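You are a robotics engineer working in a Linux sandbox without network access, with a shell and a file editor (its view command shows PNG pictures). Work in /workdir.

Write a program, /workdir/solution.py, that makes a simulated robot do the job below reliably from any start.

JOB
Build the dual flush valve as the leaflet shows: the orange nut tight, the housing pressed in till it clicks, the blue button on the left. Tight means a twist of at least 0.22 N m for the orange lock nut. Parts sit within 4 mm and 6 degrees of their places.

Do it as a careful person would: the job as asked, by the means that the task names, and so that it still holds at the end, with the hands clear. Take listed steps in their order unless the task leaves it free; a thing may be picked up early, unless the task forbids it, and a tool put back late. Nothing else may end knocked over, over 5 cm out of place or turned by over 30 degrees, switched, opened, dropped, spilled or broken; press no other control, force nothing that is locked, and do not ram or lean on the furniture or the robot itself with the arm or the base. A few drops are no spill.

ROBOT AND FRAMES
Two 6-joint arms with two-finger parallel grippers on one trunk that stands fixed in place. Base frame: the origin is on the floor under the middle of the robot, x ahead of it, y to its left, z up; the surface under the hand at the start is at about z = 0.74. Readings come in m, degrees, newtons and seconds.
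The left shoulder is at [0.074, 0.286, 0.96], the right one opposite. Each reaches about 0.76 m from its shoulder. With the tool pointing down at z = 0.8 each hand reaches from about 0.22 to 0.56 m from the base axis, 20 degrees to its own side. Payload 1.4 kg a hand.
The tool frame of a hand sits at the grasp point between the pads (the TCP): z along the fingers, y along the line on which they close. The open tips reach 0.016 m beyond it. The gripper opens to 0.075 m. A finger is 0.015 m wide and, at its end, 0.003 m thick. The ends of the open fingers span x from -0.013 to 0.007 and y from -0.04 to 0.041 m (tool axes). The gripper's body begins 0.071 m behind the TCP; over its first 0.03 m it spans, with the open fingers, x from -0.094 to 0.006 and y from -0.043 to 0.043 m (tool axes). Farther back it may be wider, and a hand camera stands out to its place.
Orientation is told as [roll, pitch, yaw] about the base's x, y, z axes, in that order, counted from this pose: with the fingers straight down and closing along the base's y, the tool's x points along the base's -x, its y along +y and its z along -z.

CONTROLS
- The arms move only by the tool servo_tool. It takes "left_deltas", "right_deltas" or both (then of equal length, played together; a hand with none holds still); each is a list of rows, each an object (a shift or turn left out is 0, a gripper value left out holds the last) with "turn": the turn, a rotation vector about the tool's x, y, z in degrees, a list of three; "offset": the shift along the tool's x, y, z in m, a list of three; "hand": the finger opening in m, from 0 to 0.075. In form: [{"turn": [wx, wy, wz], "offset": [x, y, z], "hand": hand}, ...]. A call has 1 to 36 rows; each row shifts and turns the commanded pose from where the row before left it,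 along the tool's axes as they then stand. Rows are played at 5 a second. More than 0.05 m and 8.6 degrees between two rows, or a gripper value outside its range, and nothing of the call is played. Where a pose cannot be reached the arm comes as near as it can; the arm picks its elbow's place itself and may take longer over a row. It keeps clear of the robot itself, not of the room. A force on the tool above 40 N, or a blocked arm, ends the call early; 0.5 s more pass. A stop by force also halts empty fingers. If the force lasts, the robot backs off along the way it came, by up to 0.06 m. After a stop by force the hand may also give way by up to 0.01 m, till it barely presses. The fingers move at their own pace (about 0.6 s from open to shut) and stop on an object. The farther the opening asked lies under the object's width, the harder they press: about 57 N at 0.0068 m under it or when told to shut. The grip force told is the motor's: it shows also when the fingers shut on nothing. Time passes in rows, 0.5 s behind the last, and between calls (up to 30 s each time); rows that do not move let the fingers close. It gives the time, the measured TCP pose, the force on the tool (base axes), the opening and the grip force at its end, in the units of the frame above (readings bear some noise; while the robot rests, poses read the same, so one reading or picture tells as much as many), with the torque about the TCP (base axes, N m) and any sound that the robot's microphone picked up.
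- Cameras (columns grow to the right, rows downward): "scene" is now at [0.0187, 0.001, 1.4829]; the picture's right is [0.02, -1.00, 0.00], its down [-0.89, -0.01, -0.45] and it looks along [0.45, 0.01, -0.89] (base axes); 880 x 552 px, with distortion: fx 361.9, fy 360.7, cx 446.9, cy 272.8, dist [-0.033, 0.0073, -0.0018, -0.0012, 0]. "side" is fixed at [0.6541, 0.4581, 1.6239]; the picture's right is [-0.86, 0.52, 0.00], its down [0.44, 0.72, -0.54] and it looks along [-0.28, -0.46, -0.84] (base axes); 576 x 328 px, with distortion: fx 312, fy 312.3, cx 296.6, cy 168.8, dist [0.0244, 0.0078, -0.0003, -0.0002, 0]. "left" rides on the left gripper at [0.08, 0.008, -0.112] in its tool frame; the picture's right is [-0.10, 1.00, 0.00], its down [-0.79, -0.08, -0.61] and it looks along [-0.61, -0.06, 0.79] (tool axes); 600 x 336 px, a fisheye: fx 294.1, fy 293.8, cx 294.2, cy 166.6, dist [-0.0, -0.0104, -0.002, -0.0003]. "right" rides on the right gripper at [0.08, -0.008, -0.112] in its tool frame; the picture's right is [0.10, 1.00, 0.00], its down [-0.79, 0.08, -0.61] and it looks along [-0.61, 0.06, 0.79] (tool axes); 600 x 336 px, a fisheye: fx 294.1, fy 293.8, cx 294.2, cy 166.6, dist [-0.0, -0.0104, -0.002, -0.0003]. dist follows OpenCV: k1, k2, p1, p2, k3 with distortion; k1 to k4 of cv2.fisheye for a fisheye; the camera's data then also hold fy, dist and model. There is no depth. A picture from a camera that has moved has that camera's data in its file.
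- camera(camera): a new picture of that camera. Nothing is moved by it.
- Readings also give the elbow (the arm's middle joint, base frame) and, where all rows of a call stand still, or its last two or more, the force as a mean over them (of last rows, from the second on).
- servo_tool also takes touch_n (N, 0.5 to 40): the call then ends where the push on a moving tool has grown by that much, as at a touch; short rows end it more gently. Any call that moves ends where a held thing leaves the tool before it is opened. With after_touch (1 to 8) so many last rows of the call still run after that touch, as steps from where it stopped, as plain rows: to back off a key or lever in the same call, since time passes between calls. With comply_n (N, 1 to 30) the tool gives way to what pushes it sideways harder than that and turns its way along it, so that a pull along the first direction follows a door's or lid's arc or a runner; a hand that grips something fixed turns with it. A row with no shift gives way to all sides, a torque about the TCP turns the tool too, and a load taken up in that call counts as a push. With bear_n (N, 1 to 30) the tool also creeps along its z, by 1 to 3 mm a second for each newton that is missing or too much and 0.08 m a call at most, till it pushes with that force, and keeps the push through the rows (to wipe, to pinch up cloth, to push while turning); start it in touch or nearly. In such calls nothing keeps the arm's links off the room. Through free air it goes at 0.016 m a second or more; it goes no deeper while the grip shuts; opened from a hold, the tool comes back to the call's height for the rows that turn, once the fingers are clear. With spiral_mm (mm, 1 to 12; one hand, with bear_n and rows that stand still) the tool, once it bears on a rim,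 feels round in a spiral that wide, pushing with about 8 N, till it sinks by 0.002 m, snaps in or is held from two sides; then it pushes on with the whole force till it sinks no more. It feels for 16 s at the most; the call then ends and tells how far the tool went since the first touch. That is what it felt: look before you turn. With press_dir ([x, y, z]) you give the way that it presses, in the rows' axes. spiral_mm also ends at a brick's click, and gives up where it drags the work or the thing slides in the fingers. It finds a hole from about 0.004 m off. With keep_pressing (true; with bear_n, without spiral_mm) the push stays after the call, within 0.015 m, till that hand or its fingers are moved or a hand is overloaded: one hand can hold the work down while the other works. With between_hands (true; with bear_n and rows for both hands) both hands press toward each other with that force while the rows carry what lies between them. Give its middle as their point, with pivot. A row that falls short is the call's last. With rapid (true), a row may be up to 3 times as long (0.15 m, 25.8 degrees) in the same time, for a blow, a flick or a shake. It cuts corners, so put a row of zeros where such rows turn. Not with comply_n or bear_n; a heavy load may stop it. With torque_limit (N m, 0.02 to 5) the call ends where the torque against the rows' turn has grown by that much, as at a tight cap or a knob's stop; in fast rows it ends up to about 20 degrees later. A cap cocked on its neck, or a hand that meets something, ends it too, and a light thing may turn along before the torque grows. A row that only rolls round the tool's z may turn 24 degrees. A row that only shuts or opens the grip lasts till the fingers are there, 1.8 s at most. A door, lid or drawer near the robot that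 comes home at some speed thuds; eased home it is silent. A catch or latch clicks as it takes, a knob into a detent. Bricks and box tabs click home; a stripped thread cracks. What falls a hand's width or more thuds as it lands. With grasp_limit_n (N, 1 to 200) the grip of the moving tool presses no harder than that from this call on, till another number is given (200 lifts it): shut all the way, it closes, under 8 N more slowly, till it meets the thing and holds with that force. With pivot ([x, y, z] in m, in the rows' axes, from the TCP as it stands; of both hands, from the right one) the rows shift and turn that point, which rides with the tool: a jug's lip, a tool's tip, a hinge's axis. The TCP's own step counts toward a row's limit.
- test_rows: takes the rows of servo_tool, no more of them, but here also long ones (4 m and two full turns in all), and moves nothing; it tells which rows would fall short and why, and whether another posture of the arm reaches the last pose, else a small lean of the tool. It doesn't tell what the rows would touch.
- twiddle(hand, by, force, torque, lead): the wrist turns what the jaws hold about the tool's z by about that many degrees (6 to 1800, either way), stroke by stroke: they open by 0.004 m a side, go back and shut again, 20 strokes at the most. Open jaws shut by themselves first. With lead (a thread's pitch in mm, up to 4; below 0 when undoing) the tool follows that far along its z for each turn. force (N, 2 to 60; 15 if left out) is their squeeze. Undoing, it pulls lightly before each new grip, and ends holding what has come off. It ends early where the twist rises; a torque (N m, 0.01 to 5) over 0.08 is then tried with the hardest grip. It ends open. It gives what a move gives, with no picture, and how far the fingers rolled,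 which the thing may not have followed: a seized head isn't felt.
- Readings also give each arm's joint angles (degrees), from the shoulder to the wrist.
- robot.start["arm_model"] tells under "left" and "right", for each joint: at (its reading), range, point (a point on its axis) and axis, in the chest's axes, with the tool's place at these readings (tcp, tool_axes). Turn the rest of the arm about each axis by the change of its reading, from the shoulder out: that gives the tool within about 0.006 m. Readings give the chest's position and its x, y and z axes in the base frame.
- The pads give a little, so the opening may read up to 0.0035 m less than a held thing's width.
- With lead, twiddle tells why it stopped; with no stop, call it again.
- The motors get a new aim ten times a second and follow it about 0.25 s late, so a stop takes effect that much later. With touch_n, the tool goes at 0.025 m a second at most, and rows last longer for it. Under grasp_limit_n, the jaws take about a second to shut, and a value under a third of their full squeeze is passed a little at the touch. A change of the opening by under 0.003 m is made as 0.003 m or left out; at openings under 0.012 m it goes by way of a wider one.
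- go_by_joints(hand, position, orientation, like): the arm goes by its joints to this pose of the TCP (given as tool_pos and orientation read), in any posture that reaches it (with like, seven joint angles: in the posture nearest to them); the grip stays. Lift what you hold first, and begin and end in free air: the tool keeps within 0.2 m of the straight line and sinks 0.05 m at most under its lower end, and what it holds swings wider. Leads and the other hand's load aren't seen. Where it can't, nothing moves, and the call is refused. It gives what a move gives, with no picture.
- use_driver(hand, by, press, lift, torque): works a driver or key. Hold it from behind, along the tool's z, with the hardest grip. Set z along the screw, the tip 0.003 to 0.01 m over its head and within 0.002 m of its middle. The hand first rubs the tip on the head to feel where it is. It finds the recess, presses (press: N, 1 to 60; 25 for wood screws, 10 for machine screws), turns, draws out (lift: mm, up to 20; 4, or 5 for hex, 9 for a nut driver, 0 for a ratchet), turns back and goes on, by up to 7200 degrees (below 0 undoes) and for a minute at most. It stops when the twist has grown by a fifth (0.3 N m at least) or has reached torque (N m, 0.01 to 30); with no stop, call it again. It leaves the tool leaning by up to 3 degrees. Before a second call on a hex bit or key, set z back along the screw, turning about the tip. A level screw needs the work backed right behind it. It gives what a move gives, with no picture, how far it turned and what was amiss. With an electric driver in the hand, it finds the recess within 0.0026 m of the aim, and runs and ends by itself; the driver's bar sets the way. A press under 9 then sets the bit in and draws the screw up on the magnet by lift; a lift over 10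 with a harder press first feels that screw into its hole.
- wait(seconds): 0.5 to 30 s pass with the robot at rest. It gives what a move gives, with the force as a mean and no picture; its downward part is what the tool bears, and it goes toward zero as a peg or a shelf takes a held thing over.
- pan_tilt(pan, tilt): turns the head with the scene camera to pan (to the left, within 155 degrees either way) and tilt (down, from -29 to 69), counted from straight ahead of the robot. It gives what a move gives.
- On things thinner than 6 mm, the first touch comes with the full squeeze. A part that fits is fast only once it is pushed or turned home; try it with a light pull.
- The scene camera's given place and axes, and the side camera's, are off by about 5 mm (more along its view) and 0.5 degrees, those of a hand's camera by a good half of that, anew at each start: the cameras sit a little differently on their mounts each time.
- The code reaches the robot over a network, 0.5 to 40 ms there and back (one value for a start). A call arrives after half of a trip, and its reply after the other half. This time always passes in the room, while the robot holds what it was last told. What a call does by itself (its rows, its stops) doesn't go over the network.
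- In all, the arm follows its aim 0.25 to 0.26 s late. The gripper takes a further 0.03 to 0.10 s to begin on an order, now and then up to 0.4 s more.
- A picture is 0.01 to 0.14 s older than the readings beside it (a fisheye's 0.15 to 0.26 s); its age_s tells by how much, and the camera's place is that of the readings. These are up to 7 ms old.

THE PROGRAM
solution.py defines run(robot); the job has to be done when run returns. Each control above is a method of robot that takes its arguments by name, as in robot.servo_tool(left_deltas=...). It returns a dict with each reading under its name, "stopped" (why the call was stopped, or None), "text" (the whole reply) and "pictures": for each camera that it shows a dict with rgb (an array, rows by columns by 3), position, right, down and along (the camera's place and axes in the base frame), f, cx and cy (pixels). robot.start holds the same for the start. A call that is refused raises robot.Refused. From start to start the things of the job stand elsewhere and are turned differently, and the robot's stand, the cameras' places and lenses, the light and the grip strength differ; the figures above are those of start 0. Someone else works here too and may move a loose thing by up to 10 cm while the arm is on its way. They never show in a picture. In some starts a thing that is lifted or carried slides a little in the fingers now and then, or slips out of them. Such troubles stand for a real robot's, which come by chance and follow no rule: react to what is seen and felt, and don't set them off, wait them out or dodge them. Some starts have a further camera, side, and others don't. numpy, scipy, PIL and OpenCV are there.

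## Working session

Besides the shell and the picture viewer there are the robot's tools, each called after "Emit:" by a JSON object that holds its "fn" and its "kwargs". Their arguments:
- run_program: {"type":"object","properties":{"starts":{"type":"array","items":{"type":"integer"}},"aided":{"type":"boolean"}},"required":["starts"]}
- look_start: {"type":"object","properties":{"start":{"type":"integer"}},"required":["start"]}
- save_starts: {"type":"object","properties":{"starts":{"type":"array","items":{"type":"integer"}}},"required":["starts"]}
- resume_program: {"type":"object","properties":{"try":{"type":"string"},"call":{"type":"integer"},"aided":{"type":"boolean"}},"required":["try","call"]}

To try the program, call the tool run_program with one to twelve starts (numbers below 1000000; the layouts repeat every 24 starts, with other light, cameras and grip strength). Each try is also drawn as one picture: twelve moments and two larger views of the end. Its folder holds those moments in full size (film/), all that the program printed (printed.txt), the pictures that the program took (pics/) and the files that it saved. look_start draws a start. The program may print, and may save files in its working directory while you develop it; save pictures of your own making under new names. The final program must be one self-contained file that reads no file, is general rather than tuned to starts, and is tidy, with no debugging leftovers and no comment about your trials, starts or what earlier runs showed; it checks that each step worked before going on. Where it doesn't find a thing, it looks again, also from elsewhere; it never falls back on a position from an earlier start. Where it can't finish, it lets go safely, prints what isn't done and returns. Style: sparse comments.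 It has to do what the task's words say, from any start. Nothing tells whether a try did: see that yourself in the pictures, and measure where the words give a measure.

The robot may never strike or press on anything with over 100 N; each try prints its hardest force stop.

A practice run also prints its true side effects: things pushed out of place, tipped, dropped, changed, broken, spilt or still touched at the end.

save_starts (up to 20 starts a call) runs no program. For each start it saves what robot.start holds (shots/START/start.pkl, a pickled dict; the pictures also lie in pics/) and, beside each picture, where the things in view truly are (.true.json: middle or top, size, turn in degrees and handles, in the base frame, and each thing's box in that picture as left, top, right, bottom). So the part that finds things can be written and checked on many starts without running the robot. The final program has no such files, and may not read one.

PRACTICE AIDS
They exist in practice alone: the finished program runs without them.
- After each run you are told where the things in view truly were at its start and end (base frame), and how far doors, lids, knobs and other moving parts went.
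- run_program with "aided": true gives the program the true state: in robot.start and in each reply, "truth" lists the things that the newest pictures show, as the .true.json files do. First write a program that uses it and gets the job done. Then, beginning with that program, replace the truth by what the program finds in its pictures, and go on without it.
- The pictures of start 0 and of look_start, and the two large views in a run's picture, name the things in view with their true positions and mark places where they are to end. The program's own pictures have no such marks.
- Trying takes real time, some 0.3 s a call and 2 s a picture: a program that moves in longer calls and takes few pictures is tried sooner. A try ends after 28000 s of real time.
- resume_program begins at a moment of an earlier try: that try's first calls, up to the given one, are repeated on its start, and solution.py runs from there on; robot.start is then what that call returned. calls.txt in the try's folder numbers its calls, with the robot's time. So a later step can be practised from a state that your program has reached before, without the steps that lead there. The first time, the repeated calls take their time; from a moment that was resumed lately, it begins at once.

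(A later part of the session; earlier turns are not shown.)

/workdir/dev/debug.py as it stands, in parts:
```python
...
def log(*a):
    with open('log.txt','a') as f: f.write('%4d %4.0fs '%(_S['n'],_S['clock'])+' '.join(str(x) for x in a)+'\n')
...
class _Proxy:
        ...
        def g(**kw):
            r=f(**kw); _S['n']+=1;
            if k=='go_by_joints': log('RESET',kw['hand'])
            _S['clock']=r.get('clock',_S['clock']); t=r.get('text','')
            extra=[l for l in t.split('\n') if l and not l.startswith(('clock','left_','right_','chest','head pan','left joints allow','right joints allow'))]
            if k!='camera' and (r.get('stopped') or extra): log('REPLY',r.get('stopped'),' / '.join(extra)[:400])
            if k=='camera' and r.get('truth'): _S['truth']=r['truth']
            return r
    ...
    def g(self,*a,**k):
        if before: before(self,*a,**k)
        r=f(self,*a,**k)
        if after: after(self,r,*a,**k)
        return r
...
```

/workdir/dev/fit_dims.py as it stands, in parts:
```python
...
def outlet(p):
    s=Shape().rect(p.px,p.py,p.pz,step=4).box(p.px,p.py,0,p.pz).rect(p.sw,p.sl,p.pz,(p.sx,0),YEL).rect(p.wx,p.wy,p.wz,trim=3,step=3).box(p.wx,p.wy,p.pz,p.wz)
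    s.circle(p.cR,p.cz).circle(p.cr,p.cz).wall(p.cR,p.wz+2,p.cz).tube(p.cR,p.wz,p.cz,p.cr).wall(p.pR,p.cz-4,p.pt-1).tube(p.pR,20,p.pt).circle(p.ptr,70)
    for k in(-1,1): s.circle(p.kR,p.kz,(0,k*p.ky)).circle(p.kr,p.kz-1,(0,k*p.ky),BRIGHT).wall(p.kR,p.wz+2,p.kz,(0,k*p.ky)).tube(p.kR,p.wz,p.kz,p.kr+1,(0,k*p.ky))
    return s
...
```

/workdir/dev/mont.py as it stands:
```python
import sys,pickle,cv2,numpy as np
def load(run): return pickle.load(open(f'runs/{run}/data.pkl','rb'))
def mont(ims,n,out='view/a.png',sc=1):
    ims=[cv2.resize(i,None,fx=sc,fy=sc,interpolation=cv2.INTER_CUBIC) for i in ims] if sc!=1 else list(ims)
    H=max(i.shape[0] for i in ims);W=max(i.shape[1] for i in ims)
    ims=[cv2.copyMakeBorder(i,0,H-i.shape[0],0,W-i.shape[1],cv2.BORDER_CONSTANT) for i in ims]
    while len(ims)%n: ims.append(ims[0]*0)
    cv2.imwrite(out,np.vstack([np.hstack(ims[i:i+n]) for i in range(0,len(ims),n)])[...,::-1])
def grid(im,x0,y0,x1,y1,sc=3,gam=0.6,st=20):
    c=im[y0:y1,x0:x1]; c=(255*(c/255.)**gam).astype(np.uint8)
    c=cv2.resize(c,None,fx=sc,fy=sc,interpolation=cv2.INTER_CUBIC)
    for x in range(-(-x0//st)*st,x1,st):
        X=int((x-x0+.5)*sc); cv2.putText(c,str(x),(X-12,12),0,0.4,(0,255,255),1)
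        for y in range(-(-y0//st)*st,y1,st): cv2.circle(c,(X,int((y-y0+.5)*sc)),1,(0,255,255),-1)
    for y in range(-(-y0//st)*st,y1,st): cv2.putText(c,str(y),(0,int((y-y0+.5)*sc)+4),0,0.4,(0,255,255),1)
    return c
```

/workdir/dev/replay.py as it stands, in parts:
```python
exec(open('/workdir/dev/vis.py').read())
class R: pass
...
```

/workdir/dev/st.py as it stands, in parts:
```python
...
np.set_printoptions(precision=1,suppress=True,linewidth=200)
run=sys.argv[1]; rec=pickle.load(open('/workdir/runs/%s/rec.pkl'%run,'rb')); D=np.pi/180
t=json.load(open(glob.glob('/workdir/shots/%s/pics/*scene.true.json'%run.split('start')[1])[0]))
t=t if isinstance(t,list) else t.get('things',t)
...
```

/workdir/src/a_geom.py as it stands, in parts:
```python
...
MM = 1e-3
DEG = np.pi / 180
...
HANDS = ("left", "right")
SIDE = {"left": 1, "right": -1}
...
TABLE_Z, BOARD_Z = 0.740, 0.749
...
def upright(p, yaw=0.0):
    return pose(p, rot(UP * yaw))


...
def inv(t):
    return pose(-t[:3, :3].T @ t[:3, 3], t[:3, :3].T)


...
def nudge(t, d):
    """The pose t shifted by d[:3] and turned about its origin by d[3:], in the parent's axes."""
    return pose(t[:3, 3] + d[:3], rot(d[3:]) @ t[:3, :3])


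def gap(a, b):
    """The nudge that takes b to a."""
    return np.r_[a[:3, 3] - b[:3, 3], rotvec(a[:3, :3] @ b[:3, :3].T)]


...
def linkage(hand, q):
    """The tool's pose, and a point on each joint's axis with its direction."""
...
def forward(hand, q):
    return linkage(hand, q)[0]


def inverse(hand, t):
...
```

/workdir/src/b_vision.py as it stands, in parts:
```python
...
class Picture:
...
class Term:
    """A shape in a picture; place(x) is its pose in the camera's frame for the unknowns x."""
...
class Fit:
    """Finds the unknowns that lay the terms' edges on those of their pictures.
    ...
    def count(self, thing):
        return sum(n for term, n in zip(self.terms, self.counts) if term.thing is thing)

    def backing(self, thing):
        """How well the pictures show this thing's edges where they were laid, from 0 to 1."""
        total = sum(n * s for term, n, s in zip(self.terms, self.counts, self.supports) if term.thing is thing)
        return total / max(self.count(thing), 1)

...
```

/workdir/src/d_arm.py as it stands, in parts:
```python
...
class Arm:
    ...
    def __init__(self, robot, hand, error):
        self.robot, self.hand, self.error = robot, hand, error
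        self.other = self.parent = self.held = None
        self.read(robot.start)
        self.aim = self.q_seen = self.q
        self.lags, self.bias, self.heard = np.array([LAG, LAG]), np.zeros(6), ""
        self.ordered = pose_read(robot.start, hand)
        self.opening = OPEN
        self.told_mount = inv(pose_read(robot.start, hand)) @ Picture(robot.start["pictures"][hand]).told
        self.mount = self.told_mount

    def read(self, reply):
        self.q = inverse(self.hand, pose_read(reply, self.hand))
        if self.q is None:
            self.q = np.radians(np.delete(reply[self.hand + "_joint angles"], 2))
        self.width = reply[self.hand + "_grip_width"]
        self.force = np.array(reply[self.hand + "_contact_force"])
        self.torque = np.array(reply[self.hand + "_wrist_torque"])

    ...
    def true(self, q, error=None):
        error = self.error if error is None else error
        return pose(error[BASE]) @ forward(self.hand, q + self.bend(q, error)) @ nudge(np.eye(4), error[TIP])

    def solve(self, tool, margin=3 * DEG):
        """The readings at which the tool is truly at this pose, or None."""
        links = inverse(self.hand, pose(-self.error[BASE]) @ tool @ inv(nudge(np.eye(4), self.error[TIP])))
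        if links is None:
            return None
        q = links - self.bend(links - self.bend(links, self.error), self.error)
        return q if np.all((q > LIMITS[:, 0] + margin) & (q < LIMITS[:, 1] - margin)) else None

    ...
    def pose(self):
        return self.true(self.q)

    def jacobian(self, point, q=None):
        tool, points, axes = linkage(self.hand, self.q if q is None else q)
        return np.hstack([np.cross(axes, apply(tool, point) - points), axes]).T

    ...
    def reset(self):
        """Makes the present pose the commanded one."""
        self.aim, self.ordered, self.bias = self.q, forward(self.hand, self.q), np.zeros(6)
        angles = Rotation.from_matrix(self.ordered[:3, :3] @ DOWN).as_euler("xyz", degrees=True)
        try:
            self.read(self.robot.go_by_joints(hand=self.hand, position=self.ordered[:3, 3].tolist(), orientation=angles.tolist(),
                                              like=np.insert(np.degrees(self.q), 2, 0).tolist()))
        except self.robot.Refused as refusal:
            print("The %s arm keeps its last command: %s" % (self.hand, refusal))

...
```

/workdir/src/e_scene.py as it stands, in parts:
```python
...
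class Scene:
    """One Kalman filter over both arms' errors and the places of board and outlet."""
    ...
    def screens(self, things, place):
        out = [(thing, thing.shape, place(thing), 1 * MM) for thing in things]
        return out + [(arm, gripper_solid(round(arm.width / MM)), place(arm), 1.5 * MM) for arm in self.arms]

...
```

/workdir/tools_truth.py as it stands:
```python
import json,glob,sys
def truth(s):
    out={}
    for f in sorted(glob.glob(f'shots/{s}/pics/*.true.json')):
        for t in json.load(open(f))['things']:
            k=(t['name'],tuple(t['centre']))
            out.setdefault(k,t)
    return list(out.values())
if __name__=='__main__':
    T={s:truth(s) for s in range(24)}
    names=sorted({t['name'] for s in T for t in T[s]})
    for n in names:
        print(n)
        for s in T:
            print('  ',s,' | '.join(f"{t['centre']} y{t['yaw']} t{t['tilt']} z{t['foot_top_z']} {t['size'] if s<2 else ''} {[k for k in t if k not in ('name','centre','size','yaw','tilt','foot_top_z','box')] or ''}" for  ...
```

```bash
cd /workdir && cat > dev/campose.py <<'EOF'
# offline: true camera poses of all pictures of a run -> view/cam_RUN.pkl
exec(open('/workdir/dev/vis.py').read())
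from PIL import Image
run=sys.argv[1]; d='/workdir/runs/'+run; S=run.split('start')[1]
rec=pickle.load(open(d+'/rec.pkl','rb'))
def load(f):
    x=json.load(open(f)); x['rgb']=np.array(Image.open(f[:-5]+'.png').convert('RGB')); return x
class R:
    start=pickle.load(open('/workdir/shots/%s/start.pkl'%S,'rb'))
t=json.load(open(glob.glob('/workdir/shots/%s/pics/*scene.true.json'%S)[0])); t=t if isinstance(t,list) else t['things']
O=[x for x in t if 'outlet' in x['name']][0]['centre']
sc=Scene(R)
fits=[r for r in rec if r[0]=='fit']
refs={'left':[r for r in fits if r[1]<=23][-1][3],'right':[r for r in fits if r[1]<=36][-1][3]}
pics={h:[] for h in HANDS}
for f in sorted(glob.glob(d+'/pics/*_left.json')+glob.glob(d+'/pics/*_right.json')):
    h='left' if 'left.' in f else 'right'; x=json.load(open(f))
    u,_,vt=np.linalg.svd(np.array([x['right'],x['down'],x['along']]).T)
    pics[h].append((f,inverse(h,pose(x['position'],u@vt)@inv(refs[h]['arms'][HANDS.index(h)]['told_mount']))))
out=[]; last={h:np.zeros(6) for h in HANDS}; prevq={h:[] for h in HANDS}
for r in rec:
    if r[0]=='cmd': prevq[r[2]].append((r[3],r[4],r[5],r[6])); continue
    _,n,ps,state=r
    for _,h,q,w in ps:
        if np.abs(q-last[h]).max()<5*DEG: continue
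        last[h]=q; i=HANDS.index(h); arm=sc.arms[i]
        f=min(pics[h],key=lambda p:np.abs(p[1]-q).max() if p[1] is not None else 9)[0]
        sc.state[:]=refs[h]['state']; sc.state[18:24]=0; sc.state[42:48]=0
        for a,x in zip(sc.arms,state['arms']): vars(a).update(x)
        for p,(k,l) in zip(sc.parts,state['parts']): p.parent,p.local=(None if k is None else sc.anchors[k]),l
        pic=Picture(load(f)); J=arm.jacobian(np.zeros(3),q); T=arm.true(q)
        known=[sc.board,sc.outlet]+[p for p in sc.parts if p.parent and p.parent is not arm.other]
        def place(t):
            if t is arm or getattr(t,'parent',None) is arm:
                c=inv(T@arm.mount)@t.pose; return lambda x:c
            W=t.pose; return lambda x:inv(nudge(T,x)@arm.mount)@W
        scr=sc.screens(known,place)
        terms=[Term(pic,t.shape,place(t),[s[1:] for s in scr if s[0] is not t],thing=t) for t in (sc.board,sc.outlet)]
        B=np.hstack([J*0.6*DEG,np.diag([3*MM]*3+[.3*DEG]*3)]); u,s,_=np.linalg.svd(B,full_matrices=False)
        ft=Fit(terms,u*s,500)
        x=ft.x; ft=Fit(terms,4*u*s,0,x)
        M=upright((O[0],O[1],BOARD_Z))@inv(sc.outlet.pose)@nudge(T,ft.x); dq=inverse(h,M)-q
        print(n,h[0],(q/DEG).round(0),'B %d/%.2f O %d/%.2f'%(ft.count(sc.board),ft.backing(sc.board),ft.count(sc.outlet),ft.backing(sc.outlet)),'dq',(dq/DEG).round(1),(gap(M,forward(h,q))[:3]/MM).round(0),flush=True)
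        out.append(dict(n=n,h=h,q=q,T=M,cov=ft.cov,back=ft.support,count=sum(ft.counts),nO=ft.count(sc.outlet),hist=prevq[h][-3:],held=[p.name for p in sc.parts if p.parent is arm],f=f))
pickle.dump(out,open('/workdir/view/cam_%s.pkl'%run,'wb'))
EOF
export OMP_NUM_THREADS=1 OPENBLAS_NUM_THREADS=1; for s in 1 12 4 9; do echo $s; done | xargs -P2 -I{} sh -c 'python dev/campose.py 020_start{} > view/c{}.txt 2>&1'; sort -k2,2 -s view/c1.txt | cut -c1-140
```

```text
12 l [ 32.  20.  86.  60.  87. -13.] B 282/0.68 O 631/0.54 dq [-0.6  2.4 -3.3  4.1  1.9 -0.4] [ 2. 10. -1.]
14 l [ 18. -23. 124.  71.  90.  18.] B 532/0.65 O 337/0.67 dq [-0.7  2.1 -0.9  1.4  1.7 -0.9] [ 1.  8. -1.]
16 l [ 13. -13. 121.  57.  95.  27.] B 371/0.62 O 623/0.69 dq [ 0.1  2.2 -1.5  2.1  1.7 -0.1] [-1.  5. -2.]
18 l [ 9. 12. 97. 54. 91.  9.] B 414/0.61 O 587/0.64 dq [ 0.4  2.3 -2.8  3.4  1.9  0.4] [-2.  3. -2.]
20 l [-23. -12. 117.  68.  86. -24.] B 516/0.65 O 614/0.67 dq [ 1.5  2.  -1.3  1.9  1.4  1.6] [-1. -3. -1.]
22 l [ 11.   3. 106.  62.  75. -64.] B 443/0.57 O 593/0.59 dq [-0.4  2.7 -3.   3.7  1.9  0. ] [-0.  8. -1.]
59 l [ -0.  -4. 150.  -4.  43. -46.] B 299/0.62 O 546/0.63 dq [ 0.   3.2 -2.5  2.6  1.7  0.4] [  3.   4. -10.]
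176 l [ 22.  -1. 150. -20.  57. -26.] B 377/0.55 O 487/0.60 dq [-1.   2.8 -2.5  3.7  1.2 -0.6] [  5.   8. -12.]
208 l [61. 45. 63. 58. 86. -8.] B 314/0.56 O 104/0.75 dq [-0.9  2.3 -2.9  4.4  2.1 -0.8] [ 8. 14. -6.]
210 l [62. 50. 74. 42. 86. -6.] B 216/0.46 O 118/0.74 dq [-1.1  1.9 -2.3  4.1  2.1 -1. ] [10. 16. -5.]
220 l [63. 44. 66. 58. 86. -5.] B 307/0.56 O 204/0.70 dq [-0.9  2.3 -2.4  4.1  2.3 -0.7] [ 9. 15. -7.]
224 l [ 40.  44.  45.  81.  80. -50.] B 228/0.65 O 166/0.51 dq [-0.3  4.8 -8.1  7.   2.1 -0.4] [ 2. 10. -2.]
227 l [ 40.  41.  56.  73.  79. -51.] B 219/0.67 O 114/0.63 dq [-0.3  4.  -6.   5.9  2.1 -0.4] [ 3. 10. -4.]
234 l [ 40.  39.  62.  68.  80. -51.] B 207/0.68 O 125/0.60 dq [-0.7  3.7 -5.4  5.6  1.9 -0.5] [ 4. 11. -4.]
310 l [ 40.  37.  67.  64.  82. -53.] B 181/0.78 O 141/0.60 dq [-0.6  3.4 -5.   5.3  2.1 -0.5] [ 4. 11. -3.]
500 l [ 40.  38.  65.  67.  81. -58.] B 233/0.64 O 140/0.58 dq [-0.4  3.4 -5.3  5.6  1.9 -0.5] [ 3. 10. -3.]
544 l [ 40.  35.  71.  61.  82. -57.] B 190/0.76 O 159/0.48 dq [-0.7  3.  -4.3  5.1  2.  -0.5] [ 4. 12. -3.]
577 l [ 40.  37.  66.  66.  81. -58.] B 222/0.69 O 147/0.59 dq [-0.5  3.4 -5.2  5.5  2.1 -0.5] [ 3. 10. -3.]
656 l [ 40.  35.  74.  57.  81. -57.] B 184/0.75 O 166/0.48 dq [-0.6  3.1 -4.5  5.2  2.  -0.6] [ 4. 11. -4.]
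25 r [45. 18. 88. 59. 90.  1.] B 337/0.62 O 624/0.65 dq [ 2.8 -2.9  2.9 -4.4  2.3 -0.2] [-4. 12.  6.]
27 r [ 42. -27. 129.  70.  98.  43.] B 532/0.59 O 309/0.66 dq [ 5.7 -2.8  0.4 -1.2  2.2  2.7] [-4. 11.  5.]
29 r [ 24.  -2. 112.  64.  99.  41.] B 408/0.58 O 622/0.73 dq [ 2.9 -3.7  2.6 -3.   1.9 -0. ] [-2.  7.  4.]
31 r [17. 21. 85. 65. 93. 20.] B 438/0.58 O 593/0.72 dq [ 1.9 -4.1  4.6 -5.   1.8 -1.1] [-1.  6.  4.]
33 r [ -9. -28. 130.  67.  87.  -5.] B 401/0.73 O 601/0.67 dq [ 0.4 -4.9  1.5 -1.4  1.1 -2.6] [-1. -4.  4.]
35 r [ 19.  11.  97.  69.  77. -52.] B 394/0.56 O 594/0.62 dq [ 1.7 -4.3  4.  -4.7  1.5 -0.9] [1. 5. 4.]
38 r [11. 29. 76. 60. 87. -1.] B 276/0.55 O 549/0.70 dq [ 1.  -4.7  6.2 -6.1  1.3 -1.7] [-0.  2.  5.]
40 r [11. 29. 88. 47. 88. -1.] B 342/0.58 O 521/0.72 dq [ 1.1 -4.2  5.4 -5.8  1.5 -1.5] [0. 3. 6.]
42 r [11. 33. 94. 37. 88. -1.] B 380/0.59 O 428/0.73 dq [ 1.2 -4.   5.5 -6.   1.6 -1.6] [0. 3. 6.]
55 r [11. 29. 76. 60. 88. -1.] B 291/0.58 O 566/0.70 dq [ 1.  -4.5  6.  -5.9  1.4 -1.7] [-0.  2.  5.]
59 r [45. 53. 40. 69. 88.  3.] B 85/0.78 O 96/0.80 dq [ 2.1 -4.9  8.4 -7.7  2.1 -1. ] [-5. 12.  5.]
73 r [45. 52. 51. 60. 89.  4.] B 77/0.82 O 224/0.61 dq [ 2.1 -3.9  6.5 -6.8  2.  -1. ] [-4. 13.  5.]
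161 r [45. 56. 37. 73. 89.  3.] B 70/0.77 O 164/0.65 dq [ 2.2 -5.7 10.  -8.6  2.1 -0.9] [-5. 12.  4.]
164 r [ 3. 38. 60. 76. 90.  6.] B 369/0.62 O 253/0.77 dq [ 1.1 -5.2  7.5 -6.6  1.5 -1.9] [-0.  2.  4.]
166 r [ 3. 37. 74. 63. 89.  6.] B 364/0.60 O 143/0.81 dq [ 0.9 -4.7  6.4 -6.1  1.7 -1.7] [-0.  0.  4.]
168 r [ 3. 40. 81. 53. 89.  6.] B 357/0.58 O 48/0.85 dq [ 0.8 -4.4  6.2 -6.2  1.7 -1.7] [ 0. -0.  4.]
172 r [ 3. 39. 60. 77. 89.  6.] B 384/0.62 O 302/0.76 dq [ 0.8 -5.6  8.2 -7.1  1.3 -1.9] [-1.  1.  3.]
176 r [37. 49. 50. 77. 87. -5.] B 228/0.53 O 529/0.64 dq [ 1.9 -4.8  7.8 -7.4  1.9 -0.7] [-2. 10.  1.]
183 r [38. 50. 55. 71. 88. -6.] B 243/0.53 O 509/0.63 dq [ 1.9 -4.   6.5 -6.8  1.6 -0.8] [-2. 11.  2.]
199 r [37. 49. 63. 64. 88. -5.] B 264/0.52 O 489/0.60 dq [ 2.  -3.7  5.9 -6.5  1.7 -0.9] [-2. 11.  2.]
203 r [37. 49. 51. 77. 88. -5.] B 232/0.56 O 512/0.60 dq [ 2.  -4.6  7.4 -7.2  1.7 -0.8] [-3. 11.  2.]
224 r [ 55. -18. 134.  18. 109.  18.] B 83/0.90 O 36/0.63 dq [ 4.5 -2.4  0.8 -1.7  4.5  0. ] [-9.  9. 15.]
```

```bash
cd /workdir && cat > dev/regress.py <<'EOF'
exec(open('/workdir/dev/vis.py').read())
from scipy.optimize import least_squares
data={}
for s in (1,4,9,12):
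    for o in pickle.load(open('/workdir/view/cam_020_start%d.pkl'%s,'rb')):
        if o['back']>0.42 and o['count']>150: data.setdefault((s,o['h']),[]).append(o)
def lever(q):
    pitch=np.cumsum(q[1:4]); reach=np.array([0.264*np.sin(pitch[0]),0.252*np.sin(pitch[1]-0.24),0.15*np.sin(pitch[2])])
    return np.cumsum(reach[::-1])[::-1]
def model(h,q,p):
    b=p['off']+np.r_[0,p['sag']*lever(q),0,0]+p['sin']*np.sin(q)+p['cos']*np.cos(q)+p['sin2']*np.sin(2*q)+p['cos2']*np.cos(2*q)
    base=pose((0.06,0.3*SIDE[h],.96))
    return nudge(base,np.r_[p['base'],p['brot']])@inv(base)@forward(h,q+b)@nudge(np.eye(4),np.r_[p['tip'],p['trot']])
SZ=dict(off=6,sag=3,sin=6,cos=6,sin2=6,cos2=6,base=3,brot=3,tip=3,trot=3); UN=dict(base=MM,tip=MM)
def fit(key,prior,play=(.2,.2,.2,.3,.3,.3),show=False):
    h=key[1]; D=data[key]; sp=np.concatenate([np.ones(n)*prior.get(k,1e-6)*UN.get(k,DEG) for k,n in SZ.items()])
    def un(z):
        x=z*sp; o={}; i=0
        for k,n in SZ.items(): o[k]=x[i:i+n]; i+=n
        return o
    Ws=[];Js=[]
    for o in D:
        t,pts,ax=linkage(h,o['q']); J=np.hstack([np.cross(ax,t[:3,3]-pts),ax]).T; Js.append(J)
        C=2*o['cov']+J@np.diag(np.radians(play)**2)@J.T+np.diag([.3*MM]*3+[.05*DEG]*3)**2; Ws.append(np.linalg.inv(np.linalg.cholesky(C)))
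    def res(z): p=un(z); return np.r_[np.concatenate([W@gap(o['T'],model(h,o['q'],p)) for o,W in zip(D,Ws)]),z]
    z=np.zeros(len(sp))
    for _ in range(3):
        r=res(z); A=np.array([(res(z+1e-3*e)-r)/1e-3 for e in np.eye(len(z))]).T; z=z-np.linalg.lstsq(A,r,rcond=None)[0]
    r=res(z); ev=r@r+np.linalg.slogdet(A.T@A)[1]-2*sum(np.log(np.diag(W)*1e-3).sum() for W in Ws); p=un(z)
    if show:
        print(key,len(D),'chi %.0f prior %.0f'%(r[:-len(z)]@r[:-len(z)],z@z),' '.join('%s%s'%(k,(p[k]/UN.get(k,DEG)).round(1)) for k in SZ if k in prior))
        if show>1:
            for o,J in zip(D,Js): g=gap(o['T'],model(h,o['q'],p)); print('   ',o['n'],(o['q']/DEG).round(0),(np.linalg.solve(J,g)/DEG).round(1),(g[:3]/MM).round(1),(g[3:]/DEG).round(1))
    return ev
if __name__=='__main__':
    P={'old':dict(off=1.5,sag=3,base=2,tip=1,trot=.3),
    'tip':dict(off=1.5,sag=3,base=2,tip=8,trot=.3),
    'trot':dict(off=1.5,sag=3,base=2,tip=1,trot=3),
    'both':dict(off=1.5,sag=3,base=2,tip=8,trot=3),
    'base':dict(off=1.5,sag=3,base=10,brot=1,tip=1,trot=.3),
    'ecc':dict(off=1.5,sag=3,base=2,tip=1,trot=.3,sin=1,cos=1)}
    for k,p in P.items():
        print('==',k); e=[fit(key,p,show=k in('both',)) for key in data]; print(np.round(e),round(sum(e)))
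EOF
OMP_NUM_THREADS=1 python dev/regress.py
```

```text
== old
[391. 436. 157. 406. 230. 715. 280. 628.] 3243
== tip
[401. 441. 166. 408. 239. 725. 290. 639.] 3307
== trot
[401. 443. 167. 412. 240. 726. 289. 638.] 3316
== both
(1, 'left') 19 chi 37 prior 37 off[ 0.3 -0.2  0.1  3.   2.2  0.1] sag[ 1.5 -0.6  0.5] base[10.8 -1.5 -1.8] tip[ 0.4  0.1 -1.4] trot[ 0.3 -0.  -0.3]
(1, 'right') 21 chi 28 prior 57 off[ 0.6 -1.1  0.2 -3.9  1.1 -0.5] sag[ 1.9 -0.3 -0.4] base[-13.8   1.8  -0.2] tip[ 2.1 -1.8 -2.4] trot[ 0.3 -0.2 -1.7]
(4, 'left') 7 chi 14 prior 10 off[ 0.5 -1.2  0.7 -2.3  1.1  0.1] sag[0.6 0.8 0.7] base[-4.9 -0.5 -0.3] tip[ 1.1 -0.1 -1.1] trot[ 0.  -0.  -0.3]
(4, 'right') 18 chi 64 prior 28 off[-0.  -0.5 -1.3 -1.4  0.1 -0.1] sag[ 1.2 -0.3  0.5] base[-9.6  3.  -0.7] tip[ 3.8 -1.4  1.6] trot[ 0.4 -0.4 -0.2]
(9, 'left') 11 chi 21 prior 6 off[-0.2 -0.8  0.6 -1.3  0.6  0.2] sag[1.3 0.4 1.4] base[-4.  -0.5  1. ] tip[-0.9 -1.  -1.9] trot[ 0.3 -0.2 -0.8]
(9, 'right') 42 chi 47 prior 1 off[-0.3 -0.6 -0.3 -0.1 -0.9 -0.1] sag[1.6 0.6 0.9] base[-0.9  0.3 -0.5] tip[ 0.4 -0.4 -1.2] trot[-0.1 -0.2 -0.3]
(12, 'left') 13 chi 33 prior 10 off[-0.1 -0.4 -0.1  1.3  1.  -0.5] sag[1.2 1.  1.6] base[ 4.9 -2.5 -0.4] tip[ 0.1  1.4 -1.4] trot[ 0.2 -0.2  1.8]
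(12, 'right') 38 chi 36 prior 2 off[ 0.  -0.8 -0.1  0.1  0.7 -0.1] sag[1.4 1.3 1.2] base[ 0.5  1.7 -0.2] tip[-0.4  0.1 -0.5] trot[-0.1 -0.  -0.5]
[410. 448. 175. 415. 248. 735. 298. 649.] 3377
== base
[357. 385. 153. 375. 227. 724. 270. 634.] 3125
== ecc
[407. 440. 163. 412. 242. 737. 296. 651.] 3349
```

```bash
cd /workdir && cat > dev/regress2.py <<'EOF'
__name__='x'; exec(open('/workdir/dev/regress.py').read())
_m=model; QREF=np.radians([0,15,90,75,90,0])
def model(h,q,p):
    b=p['off']+np.r_[0,p['sag']*lever(QREF),0,0]*SAGC
    p=dict(p); p['base']=p['base']-(forward(h,QREF+b)-forward(h,QREF))[:3,3]
    return _m(h,q,p)
o=np.array([.8,.8,.8,2.5,2,2])
base=dict(off=o,sag=1.5,base=3,tip=1,trot=.3)
SAGC=0
def ev(name,show=0,play=(.2,.2,.2,.3,.3,.3),**k):
    e=[fit(key,{**base,**k},play,show) for key in data]; print(name,np.round(e),round(sum(e)))
ev('a',1); SAGC=1; ev('sagc',1); SAGC=0
ev('brot',brot=.5); ev('base1.5',base=1.5); ev('tip2',tip=2); ev('trot',trot=1)
ev('play small',play=(.1,.1,.1,.15,.15,.15)); ev('play2',play=(.1,.1,.1,.3,.3,.3)); ev('ecc',sin=.3,cos=.3)
EOF
OMP_NUM_THREADS=1 python dev/regress2.py | cut -c1-190
```

```text
(1, 'left') 19 chi 32 prior 9 off[ 0.4 -0.6  0.2  3.1  2.2  0.5] sag[ 1.8 -0.2  0.3] base[-1.4  2.7  2.9] tip[ 0.4  0.4 -1.2] trot[ 0.2 -0.  -0. ]
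(1, 'right') 21 chi 15 prior 7 off[ 0.3 -0.4 -0.2 -3.9  1.3 -2.4] sag[ 0.8 -0.4  0.1] base[-0.6 -1.3  1.9] tip[ 0.5  0.1 -0.6] trot[ 0.1 -0.1 -0.1]
(4, 'left') 7 chi 9 prior 2 off[ 0.1 -0.2  0.4 -2.7  1.  -0. ] sag[-0.2  0.6  0.3] base[-0.4  0.9  0.2] tip[ 0.1  0.2 -0.3] trot[ 0.1  0.  -0. ]
(4, 'right') 18 chi 56 prior 5 off[-0.2 -0.1 -1.2 -1.8  0.3 -0.5] sag[ 0.8 -0.8  0.3] base[-1.1  1.1  1.3] tip[ 0.8 -0.1 -0.5] trot[ 0.1 -0.2  0. ]
(9, 'left') 11 chi 21 prior 4 off[-0.2 -0.2  0.6 -1.6  0.5  1. ] sag[0.3 0.7 0.7] base[-0.6  1.8  1.3] tip[-0.2  0.2 -0.5] trot[ 0.3 -0.2 -0. ]
(9, 'right') 42 chi 48 prior 3 off[-0.3 -0.4 -0.2 -0.  -0.9 -0.4] sag[ 1.1 -0.1  0.4] base[-0.3  0.8  2.7] tip[ 0.5 -0.2 -0.7] trot[-0.1 -0.2  0. ]
(12, 'left') 13 chi 33 prior 6 off[ 0.  -0.5  0.3  1.3  1.  -2.2] sag[1.  0.3 0.6] base[-0.8  2.   2.9] tip[ 0.6  0.3 -1. ] trot[ 0.1 -0.2  0. ]
(12, 'right') 38 chi 37 prior 3 off[ 0.  -0.6  0.1  0.1  0.7 -0.6] sag[1.1 0.6 0.6] base[-0.6 -0.5  2.7] tip[-0.3  0.2 -0.5] trot[-0. -0. -0.]
a [355. 365. 142. 366. 223. 716. 272. 628.] 3067
(1, 'left') 19 chi 31 prior 9 off[ 0.5 -0.7  0.1  3.2  2.2  0.5] sag[2.1 0.  0.2] base[-0.9  2.7  0.7] tip[ 0.4  0.4 -1.1] trot[ 0.2 -0.  -0. ]
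(1, 'right') 21 chi 15 prior 6 off[ 0.3 -0.5 -0.3 -3.9  1.3 -2.4] sag[ 0.9 -0.1  0.1] base[-0.2 -1.3  1.1] tip[ 0.5  0.2 -0.5] trot[ 0.1 -0.1 -0.1]
(4, 'left') 7 chi 9 prior 2 off[ 0.1 -0.2  0.4 -2.7  1.  -0. ] sag[-0.2  0.6  0.3] base[-1.   0.9  0. ] tip[ 0.1  0.2 -0.3] trot[ 0.1  0.  -0. ]
(4, 'right') 18 chi 56 prior 5 off[-0.2 -0.2 -1.2 -1.8  0.3 -0.5] sag[ 0.9 -0.8  0.3] base[-0.3  1.1  0.9] tip[ 0.8 -0.1 -0.5] trot[ 0.1 -0.2  0. ]
(9, 'left') 11 chi 21 prior 4 off[-0.2 -0.2  0.5 -1.7  0.5  1.1] sag[0.5 0.8 0.7] base[-1.2  1.7  0.4] tip[-0.1  0.2 -0.4] trot[ 0.3 -0.2 -0. ]
(9, 'right') 42 chi 48 prior 3 off[-0.3 -0.5 -0.3 -0.  -0.9 -0.4] sag[1.3 0.3 0.4] base[-0.1  0.8  1.3] tip[ 0.5 -0.2 -0.5] trot[-0.1 -0.2  0. ]
(12, 'left') 13 chi 32 prior 6 off[ 0.  -0.6  0.2  1.3  1.  -2.2] sag[1.2 0.6 0.6] base[-0.9  2.   1.5] tip[ 0.7  0.2 -0.8] trot[ 0.1 -0.2  0. ]
(12, 'right') 38 chi 37 prior 3 off[ 0.  -0.7  0.   0.1  0.7 -0.5] sag[1.2 0.9 0.6] base[-1.  -0.5  0.8] tip[-0.2  0.2 -0.3] trot[-0. -0. -0.]
sagc [354. 364. 141. 365. 223. 715. 270. 627.] 3059
brot [343. 367. 142. 365. 217. 713. 260. 623.] 3031
base1.5 [357. 363. 139. 364. 222. 715. 272. 627.] 3059
tip2 [356. 366. 143. 367. 225. 718. 273. 631.] 3079
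trot [360. 368. 146. 369. 227. 721. 276. 633.] 3099
play small [316. 286. 130. 412. 207. 591. 257. 503.] 2701
play2 [344. 333. 135. 400. 217. 678. 262. 585.] 2954
ecc [358. 368. 144. 368. 226. 722. 274. 635.] 3096
```

```bash
cd /workdir && cat > dev/regress3.py <<'EOF'
exec(open('/workdir/dev/regress2.py').read().split("ev('a',1)")[0])
SAGC=1; base.update(base=1.5); pl=(.1,.1,.1,.15,.15,.15)
ev('ref',0,pl)
ev('yaw',0,pl,brot=np.array([1e-6,1e-6,.5])); ev('xy',1,pl,brot=np.array([.4,.4,.4])); ev('ecc',0,pl,sin=.2,cos=.2); ev('ecc2',0,pl,sin2=.1,cos2=.1)
ev('tiny',0,(.05,.05,.05,.08,.08,.08),brot=.4)
fit((4,'right'),{**base,'brot':.4},pl,2)
EOF
OMP_NUM_THREADS=1 python dev/regress3.py | cut -c1-200
```

```text
ref [312. 282. 126. 408. 204. 586. 252. 498.] 2668
yaw [312. 283. 128. 409. 204. 587. 253. 500.] 2675
(1, 'left') 19 chi 42 prior 11 off[ 0.6 -0.3  0.1  3.4  1.8  0.6] sag[1.8 0.1 0.5] base[-0.5  0.9 -1.5] brot[ 0.1 -0.7  0.2] tip[ 0.5  0.4 -1. ] trot[ 0.1 -0.1 -0. ]
(1, 'right') 21 chi 28 prior 8 off[ 0.4 -0.4 -0.3 -3.9  1.1 -2.4] sag[ 1.1 -0.1  0.3] base[ 0.3 -0.6 -0.2] brot[-0.1 -0.3 -0.1] tip[ 0.9  0.3 -0.5] trot[ 0.1 -0.  -0.1]
(4, 'left') 7 chi 16 prior 4 off[ 0.1 -0.2  0.4 -2.7  0.6  0.1] sag[0.2 0.8 0.4] base[-0.4  0.2 -0.8] brot[ 0.3 -0.4  0.1] tip[ 0.5 -0.  -0.1] trot[0.1 0.  0. ]
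(4, 'right') 18 chi 166 prior 11 off[-0.4  0.1 -1.5 -1.6  0.2 -0.6] sag[ 1.4 -0.2  0.8] base[ 0.5  0.6 -1.1] brot[ 0.2 -0.5  0.1] tip[ 1.4 -0.  -0.3] trot[ 0.2 -0.2  0. ]
(9, 'left') 11 chi 21 prior 6 off[-0.  -0.1  0.5 -1.6  0.   1.3] sag[0.7 0.8 0.7] base[-0.4  0.4 -1.3] brot[ 0.2 -0.7  0.1] tip[0.  0.1 0. ] trot[ 0.1 -0.1 -0. ]
(9, 'right') 42 chi 91 prior 4 off[-0.4 -0.4 -0.2  0.  -1.1 -0.4] sag[1.6 0.2 0.6] base[-0.2  0.5 -0.6] brot[-0.1 -0.4  0.1] tip[ 0.3 -0.2 -0.4] trot[-0.1 -0.1  0. ]
(12, 'left') 13 chi 33 prior 11 off[ 0.2 -0.1  0.2  1.3  0.7 -2. ] sag[1.3 0.8 0.6] base[ 0.2  0.5 -1.7] brot[-0.  -0.8  0.1] tip[ 1.5  0.2 -0.9] trot[ 0.  -0.1  0. ]
(12, 'right') 38 chi 71 prior 5 off[ 0.  -0.4  0.2 -0.   0.5 -0.5] sag[1.3 0.7 1.3] base[-0.5 -0.1 -1.4] brot[-0.1 -0.5 -0. ] tip[ 0.   0.3 -0.2] trot[-0.   0.1 -0. ]
xy [284. 280. 124. 398. 186. 560. 228. 478.] 2538
ecc [312. 284. 127. 408. 203. 592. 250. 504.] 2681
ecc2 [310. 284. 127. 407. 203. 592. 252. 503.] 2677
tiny [277. 240. 123. 672. 176. 520. 218. 444.] 2669
(4, 'right') 18 chi 166 prior 11 off[-0.4  0.1 -1.5 -1.6  0.2 -0.6] sag[ 1.4 -0.2  0.8] base[ 0.5  0.6 -1.1] brot[ 0.2 -0.5  0.1] tip[ 1.4 -0.  -0.3] trot[ 0.2 -0.2  0. ]
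    25 [ 23.  31.  69.  66.  84. -21.] [-0.1 -0.   0.1 -0.1 -0.1  0. ] [ 0.3 -0.5  0. ] [ 0.1 -0.  -0.1]
    27 [  4. -14. 122.  60.  91.   4.] [-0.2  0.2  0.1 -0.4 -0.3 -0.4] [ 1.4 -0.1 -1. ] [ 0.2 -0.1  0.3]
    29 [ 1. 13. 95. 62. 94. 17.] [ 0.1 -0.2  0.2 -0.3 -0.1 -0.1] [0.4 0.6 0. ] [ 0.1 -0.3  0.2]
    31 [ 2. 42. 52. 75. 90.  3.] [-0.2  0.2 -0.4 -0.1  0.2  0.1] [ 1.9 -1.6  0.8] [-0.1 -0.4 -0.3]
    33 [-25.   1. 108.  61.  83. -24.] [ 0.1  0.2 -0.3 -0.  -0.1  0. ] [ 1.6 -0.   0.3] [ 0.  -0.1  0.1]
    35 [  4.  23.  81.  71.  78. -54.] [-0.1 -0.1  0.  -0.   0.2  0.1] [-0.1 -0.8  0.5] [-0.1 -0.1 -0.2]
    39 [-1. 56. 33. 74. 89. -1.] [-0.2 -0.4  0.6 -0.5 -0.2 -0.1] [ 0.5 -1.3  0.8] [ 0.1 -0.3 -0.1]
    41 [-1. 54. 46. 63. 90. -1.] [-0.2  0.2 -0.7  0.2 -0.1 -0. ] [ 1.4 -1.5  1.1] [ 0.1 -0.2 -0.1]
    43 [-1. 54. 58. 52. 90. -1.] [-0.1 -0.2 -0.  -0.  -0.   0.1] [ 0.7 -0.9  2. ] [ 0.  -0.3 -0.2]
    47 [-1. 58. 30. 74. 89. -1.] [-0.2  0.  -0.2 -0.   0.1 -0. ] [ 0.9 -1.7  1.1] [-0.1 -0.3 -0.2]
    51 [31. 60. 28. 74. 90.  1.] [-0.  -1.   2.  -1.1 -0.1 -0.1] [-0.3 -0.4 -0.4] [ 0.1 -0.1  0.1]
    54 [31. 58. 34. 70. 90.  1.] [ 0.1 -0.2  0.5 -0.3  0.1 -0.1] [-0.5  0.7 -0.3] [-0.1 -0.1  0.2]
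    70 [30. 58. 41. 64. 89.  0.] [ 0.1  0.   0.2 -0.1  0.1 -0. ] [-0.8  0.6 -1. ] [-0.2  0.   0.1]
    80 [30. 56. 49. 57. 89.  0.] [ 0.  -0.2  0.4 -0.3  0.  -0.1] [-0.5 -0.2 -0.5] [-0.1 -0.   0.1]
    84 [30. 60. 28. 73. 89.  0.] [-0.  -0.3  0.6 -0.4 -0.1 -0.1] [ 0.   0.1 -0.1] [ 0.1 -0.1  0.1]
    87 [-8. 61. 24. 79. 92.  7.] [ 0.3 -2.7  5.2 -2.8  0.2  0.2] [-1.1  2.3  0.7] [-0.1 -0.2  0. ]
    89 [-8. 54. 44. 65. 92.  8.] [ 0.2 -0.3  2.4 -0.2  0.1  0.2] [-7.6  2.9 -8.9] [0.2 1.9 0. ]
    91 [-8. 55. 54. 53. 92.  7.] [ 0.2 -0.1 -0.3  0.1  0.1  0.1] [1.3 1.3 2.5] [-0.1 -0.3  0. ]
```

```bash
cd /workdir
cat dev/m3.py dev/m4.py dev/t3.py; grep -i "twist\|STROKE\|orange nut \[" runs/018_start9/log.txt | cut -c1-130 | head -24; grep -i "twist" runs/019_start9/log.txt | cut -c1-170 | tail -8
```

```text
def _main(job):
    arm=job.arms[1]; sc=job.scene; tube=job.parts[1]
    top=apply(tube.pose,tube.height*UP)
    for w,tilt,dx in ((40,0,0),(57,0,0),(40,20,0),(57,20,0),(57,35,0),(66,35,0),(57,0,25)):
        arm.opening=w*MM
        def at(d): return pose(top-UP*d*MM-heading(30*DEG)*dx*MM,attitude(30*DEG,tilt*DEG))
        arm.glide(at(-15),CONTACT); arm.glide(at(25),CONTACT); job.look(job.arms,{tube:seated_spread(tube)}); top=apply(tube.pose,tube.height*UP)
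        arm.settle(at(30),CONTACT,within(1,3,2,5),4)
        stalls=0
        while stalls<2:
            d=(top[2]-(arm.pose@CONTACT)[2,3])/MM
            if d>84: break
            arm.glide(at(d+6),CONTACT,4*MM,2*stalls,rest=2)
            stalls=stalls+1 if (top[2]-(arm.pose@CONTACT)[2,3])/MM<d+1.8 else 0
        log('PROBE',w,tilt,dx,'depth %.1f'%d,(apply(inv(arm.pose),top)/MM).round(1),arm.force)
        arm.relax(); sc.shoot(job.arms[0]); arm.glide(at(-15),CONTACT)
def _yaw(job,arm):
    job.scene.shoot(arm); return [t['yaw'] for t in _S['truth'] if 'nut' in t['name'] or 'outlet' in t['name']]
def _main(job):
    nut=job.parts[5]; sc=job.scene; arm=job.arms[0]
    for squeeze,angle in ((10,80),(10,40),(18,40),(30,40),(200,40)):
        job.swing(nut,arm,40*DEG,-35*DEG); _check(job)
        r=arm.set_fingers(0,10,grasp_limit_n=squeeze); frame=inv(arm.pose)@nut.pose; out=[]
        for turn in np.arange(10 if angle>50 else 5,angle+1,10 if angle>50 else 5):
            arm.glide(nut.pose@upright((0,0,0),-turn*DEG),frame,push=0,rest=2)
            out.append('%.0f:%.2f'%(-yaw_of(inv(nut.pose)@arm.pose@frame)/DEG,arm.torque[2]))
        log('TWISTS',squeeze,r['left_grasp_force'],' '.join(out),_yaw(job,arm))
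        arm.relax(); arm.set_fingers(OPEN)
exec(open('/workdir/dev/vis.py').read())
from tools_truth import truth
NAMES={'red valve seal':'red seal','green valve float':'green float','blue valve float':'blue float','float cage':'cage','orange lock nut':'orange nut','valve bridge':'bridge','blue push button':'blue button','green push button':'green button'}
class R: pass
r=R(); r.start=pickle.load(open('shots/0/start.pkl','rb'))
for s in map(int,sys.argv[1:]):
    T=truth(s); sc=Scene(r); o=[t for t in T if 'outlet' in t['name']]; o=o[0]['centre'] if o else (.51,-.07)
    sc.state[48:]=[o[0],o[1],0]*2; P={p.name:p for p in sc.parts}
    for t in T:
        p=P.get(NAMES.get(t['name'],t['name']))
        if p: p.attach(sc.board,upright((*t['centre'][:2],.74 if t['foot_top_z'][0]<.745 and t['tilt']<2 else .749),(t['yaw']+90)*DEG))
    for p,h in zip(sc.parts[6:8],HOLDERS): p.attach(sc.board,sc.board.pose@pose((h[0]*MM,h[1]*MM,0)))
    sc.parts=[p for p in sc.parts if p.parent]; out=[]; t0=time.time()
    for p in sc.parts:
        goal=sc.outlet.pose@p.seat
        c,arm,tool,w=plan_grasp(sc,p,[raised(goal,p.drop)],p.entry+.04-p.seat[2,3])
        out.append(f"{p.name[:5]}:"+('NONE' if arm is None else f"{arm.hand[0]} {c:.1f} t{np.arccos(-tool[2,2])/DEG*np.sign(-tool[2,0]+1e-9):.0f}"))
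        p.attach(sc.outlet,goal)
    print(s,o[:2],' | '.join(out),round(time.time()-t0))
 429  714s        orange nut [-0.  -0.1 35.5  0.   0.   0. ] true mid [ 0.  0. 45.] tilt 0 yaw 37.0 err [-0.  -0.1  0. ]
 432  718s STROKE orange nut left 2.0944 
 440  738s TWISTS [0.15 0.12 0.14 0.15 0.13]
 443  747s        orange nut [-0.   0.  34.9  0.   0.   0. ] true mid [ 0.  0. 44.] tilt 0 yaw -82.0 err [-0.   0.   0.4]
 444  749s STROKE orange nut left 2.0944 
 452  769s TWISTS [0.18 0.12 0.14 0.15 0.12]
 455  778s        orange nut [-0.   0.  34.2  0.   0.   0. ] true mid [ 0.  0. 43.] tilt 0 yaw 158.0 err [-0.   0.   0.7]
 456  780s STROKE orange nut left 2.0944 
 464  800s TWISTS [0.13 0.15 0.11 0.11 0.15]
 467  809s        orange nut [-0.  -0.  33.5  0.   0.   0. ] true mid [ 0.  0. 43.] tilt 0 yaw 39.0 err [-0. -0.  0.]
 468  811s STROKE orange nut left 2.0944 
 476  831s TWISTS [0.15 0.17 0.17 0.17 0.13]
 479  840s        orange nut [-0.   0.1 32.8  0.   0.   0. ] true mid [ 0.  0. 42.] tilt 0 yaw -81.0 err [-0.   0.1  0.3]
 480  842s STROKE orange nut left 2.0944 
 488  862s TWISTS [0.13 0.14 0.16 0.14 0.14]
 491  871s        orange nut [-0.  -0.  32.2  0.   0.  -0. ] true mid [ 0.  0. 41.] tilt 0 yaw 160.0 err [-0.  -0.   0.7]
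 493  874s STROKE orange nut left 2.0944 
 501  894s TWISTS [0.14 0.14 0.13 0.09 0.11]
 504  903s        orange nut [ 0.  -0.1 31.5  0.   0.   0. ] true mid [ 0.  0. 41.] tilt 0 yaw 40.0 err [ 0.  -0.1  0. ]
 505  905s STROKE orange nut left 2.0944 
 513  925s TWISTS [0.16 0.14 0.18 0.13 0.09]
 516  934s        orange nut [-0.  -0.1 30.9  0.   0.   0. ] true mid [ 0.  0. 40.] tilt 0 yaw -79.0 err [-0.  -0.1  0.4]
 520  940s STROKE orange nut left 2.0944 
 528  960s TWISTS [0.12 0.18 0.15 0.14 0.12]
 652 1252s TWISTS 10 12.5 9:0.15 19:0.15 29:0.14 39:0.16 49:0.13 59:0.18 69:0.10 80:0.13 [-152.0, -90.0]
 669 1283s TWISTS 10 7.1 4:0.16 9:0.12 14:0.14 19:0.13 24:0.14 29:0.16 35:0.15 39:0.14 [169.0, -90.0]
 685 1310s TWISTS 18 15.9 4:0.16 9:0.13 14:0.12 19:0.13 24:0.20 29:0.14 34:0.13 39:0.16 [130.0, -90.0]
 702 1338s TWISTS 30 28.2 4:0.12 9:0.14 14:0.16 19:0.16 23:0.35 28:0.50 32:0.68 37:0.90 [99.0, -90.0]
 718 1365s TWISTS 200 55.5 1:1.00 5:1.08 10:1.10 16:0.73 20:1.01 25:1.07 30:1.14 35:1.13 [80.0, -106.0]
```

```bash
cd /workdir && cp -r src src_bak5 && grep -h "REPLY" runs/020_*/log.txt runs/01[3-9]*/log.txt | cut -c12-230 | sed 's/[0-9.]\+/N/g' | sort | uniq -c | sort -rn | head -12; grep -n -B12 -A12 "snap" runs/020_start12/log.txt | grep -v " fit " | cut -d' ' -f2- | sed 's/  */ /g' | cut -c1-150 | head -40
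```

```text
      2 REPLY None heard: snap
324 524s plunged [ 1.5 -0.5 148.9 0.9 0.9 -0.5] F [0. 0.2 2.9]
324 524s DRIVE button housing [[ 0. -0. 0.] az -0 t 180] 0.1386 
325 525s glide right miss [ 5.1 1.3 11.8 0.8 -1.7 -0.3] [ 6.8 1.8 150.6 -1.7 -0.8 -0.8] F [7.7 7.4 4.5] push 0
326 527s glide right miss [-0.2 -0.3 1.7 0.2 -0.3 -0.2] [ 1.5 0.3 148.3 -0.3 -0.2 -0.6] F [-4.6 -5.8 2.4] push 3
327 528s glide right miss [ 5.5 3.5 10.2 0.7 -1.7 0.3] [ 7.2 4. 148.5 -1.7 -0.7 -0.2] F [0.5 0.9 7.7] push 3
328 530s glide right miss [ 1.7 -2.4 3. -0.6 -0.4 0.2] [ 3.3 -1.9 147.5 -0.4 0.6 -0.3] F [-6.5 -6.8 6.1] push 6
329 531s glide right miss [ 1.1 -2. 2.9 -0.6 -0.3 0.2] [ 2.8 -1.5 146.4 -0.3 0.6 -0.3] F [ 0.1 -1.1 12.5] push 9
330 533s glide right miss [ 1.1 -1.5 3.2 -0.8 -0.5 0.3] [ 2.8 -0.9 145.6 -0.5 0.8 -0.2] F [ 1.4 0.4 16. ] push 12
331 534s glide right miss [ 1.7 -4.2 2.6 -1.3 -0.6 0.3] [ 3.4 -3.7 144.2 -0.6 1.3 -0.2] F [ 0.7 0.5 18.8] push 15
332 536s glide right miss [ 3.1 -3.9 5.4 -1.4 -0.9 0.2] [ 4.7 -3.3 142.5 -0.9 1.4 -0.3] F [ 1.9 1.5 20.8] push 15
333 538s glide right miss [ 1. -6.2 2.2 -1.9 -0.5 0.3] [ 2.6 -5.7 140.7 -0.5 1.9 -0.2] F [ 1.1 1. 22.3] push 18
334 539s glide right miss [ 0.8 -7.2 3.1 -2.1 -0.4 0.4] [ 2.4 -6.7 140.1 -0.4 2.1 -0. ] F [ 0.2 1.2 23.7] push 18
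335 541s REPLY None heard: snap
335 541s glide right miss [-0.4 4. -2.2 1.4 0.2 -0.2] [ 1.3 4.6 134.9 0.2 -1.4 -0.6] F [-0.7 1.2 22.7] push 21
338 543s button housing [ 6.4 7.8 144. -3.3 -0.8 -0.6] true mid [ 3. 8. 157.] tilt 2 yaw 87.0 err [ 2.7 -0.4 -1.1]
338 543s bridge [ 1.9 0.8 141.3 2.3 -0.3 179.1] true mid [ 3. 8. 147.] tilt 2 yaw -93.0 err [-0.9 -7.3 -0.2]
338 543s CHECKPOINT
338 543s RELEASE button housing
339 546s fingers right 67.2 -> 67.3 0.0
340 548s glide right miss [-0.5 -2.2 0.8 0.2 -0.2 0. ] F [-7.7 -9.7 -4. ] push 
342 548s button housing [ 5.5 7.2 144. 3.7 -1.9 -0.5] true mid [ 5. 0. 156.] tilt 3 yaw 87.0 err [ 1.3 6.8 -0. ]
342 548s CHECKPOINT
342 548s INSTALL blue button
```

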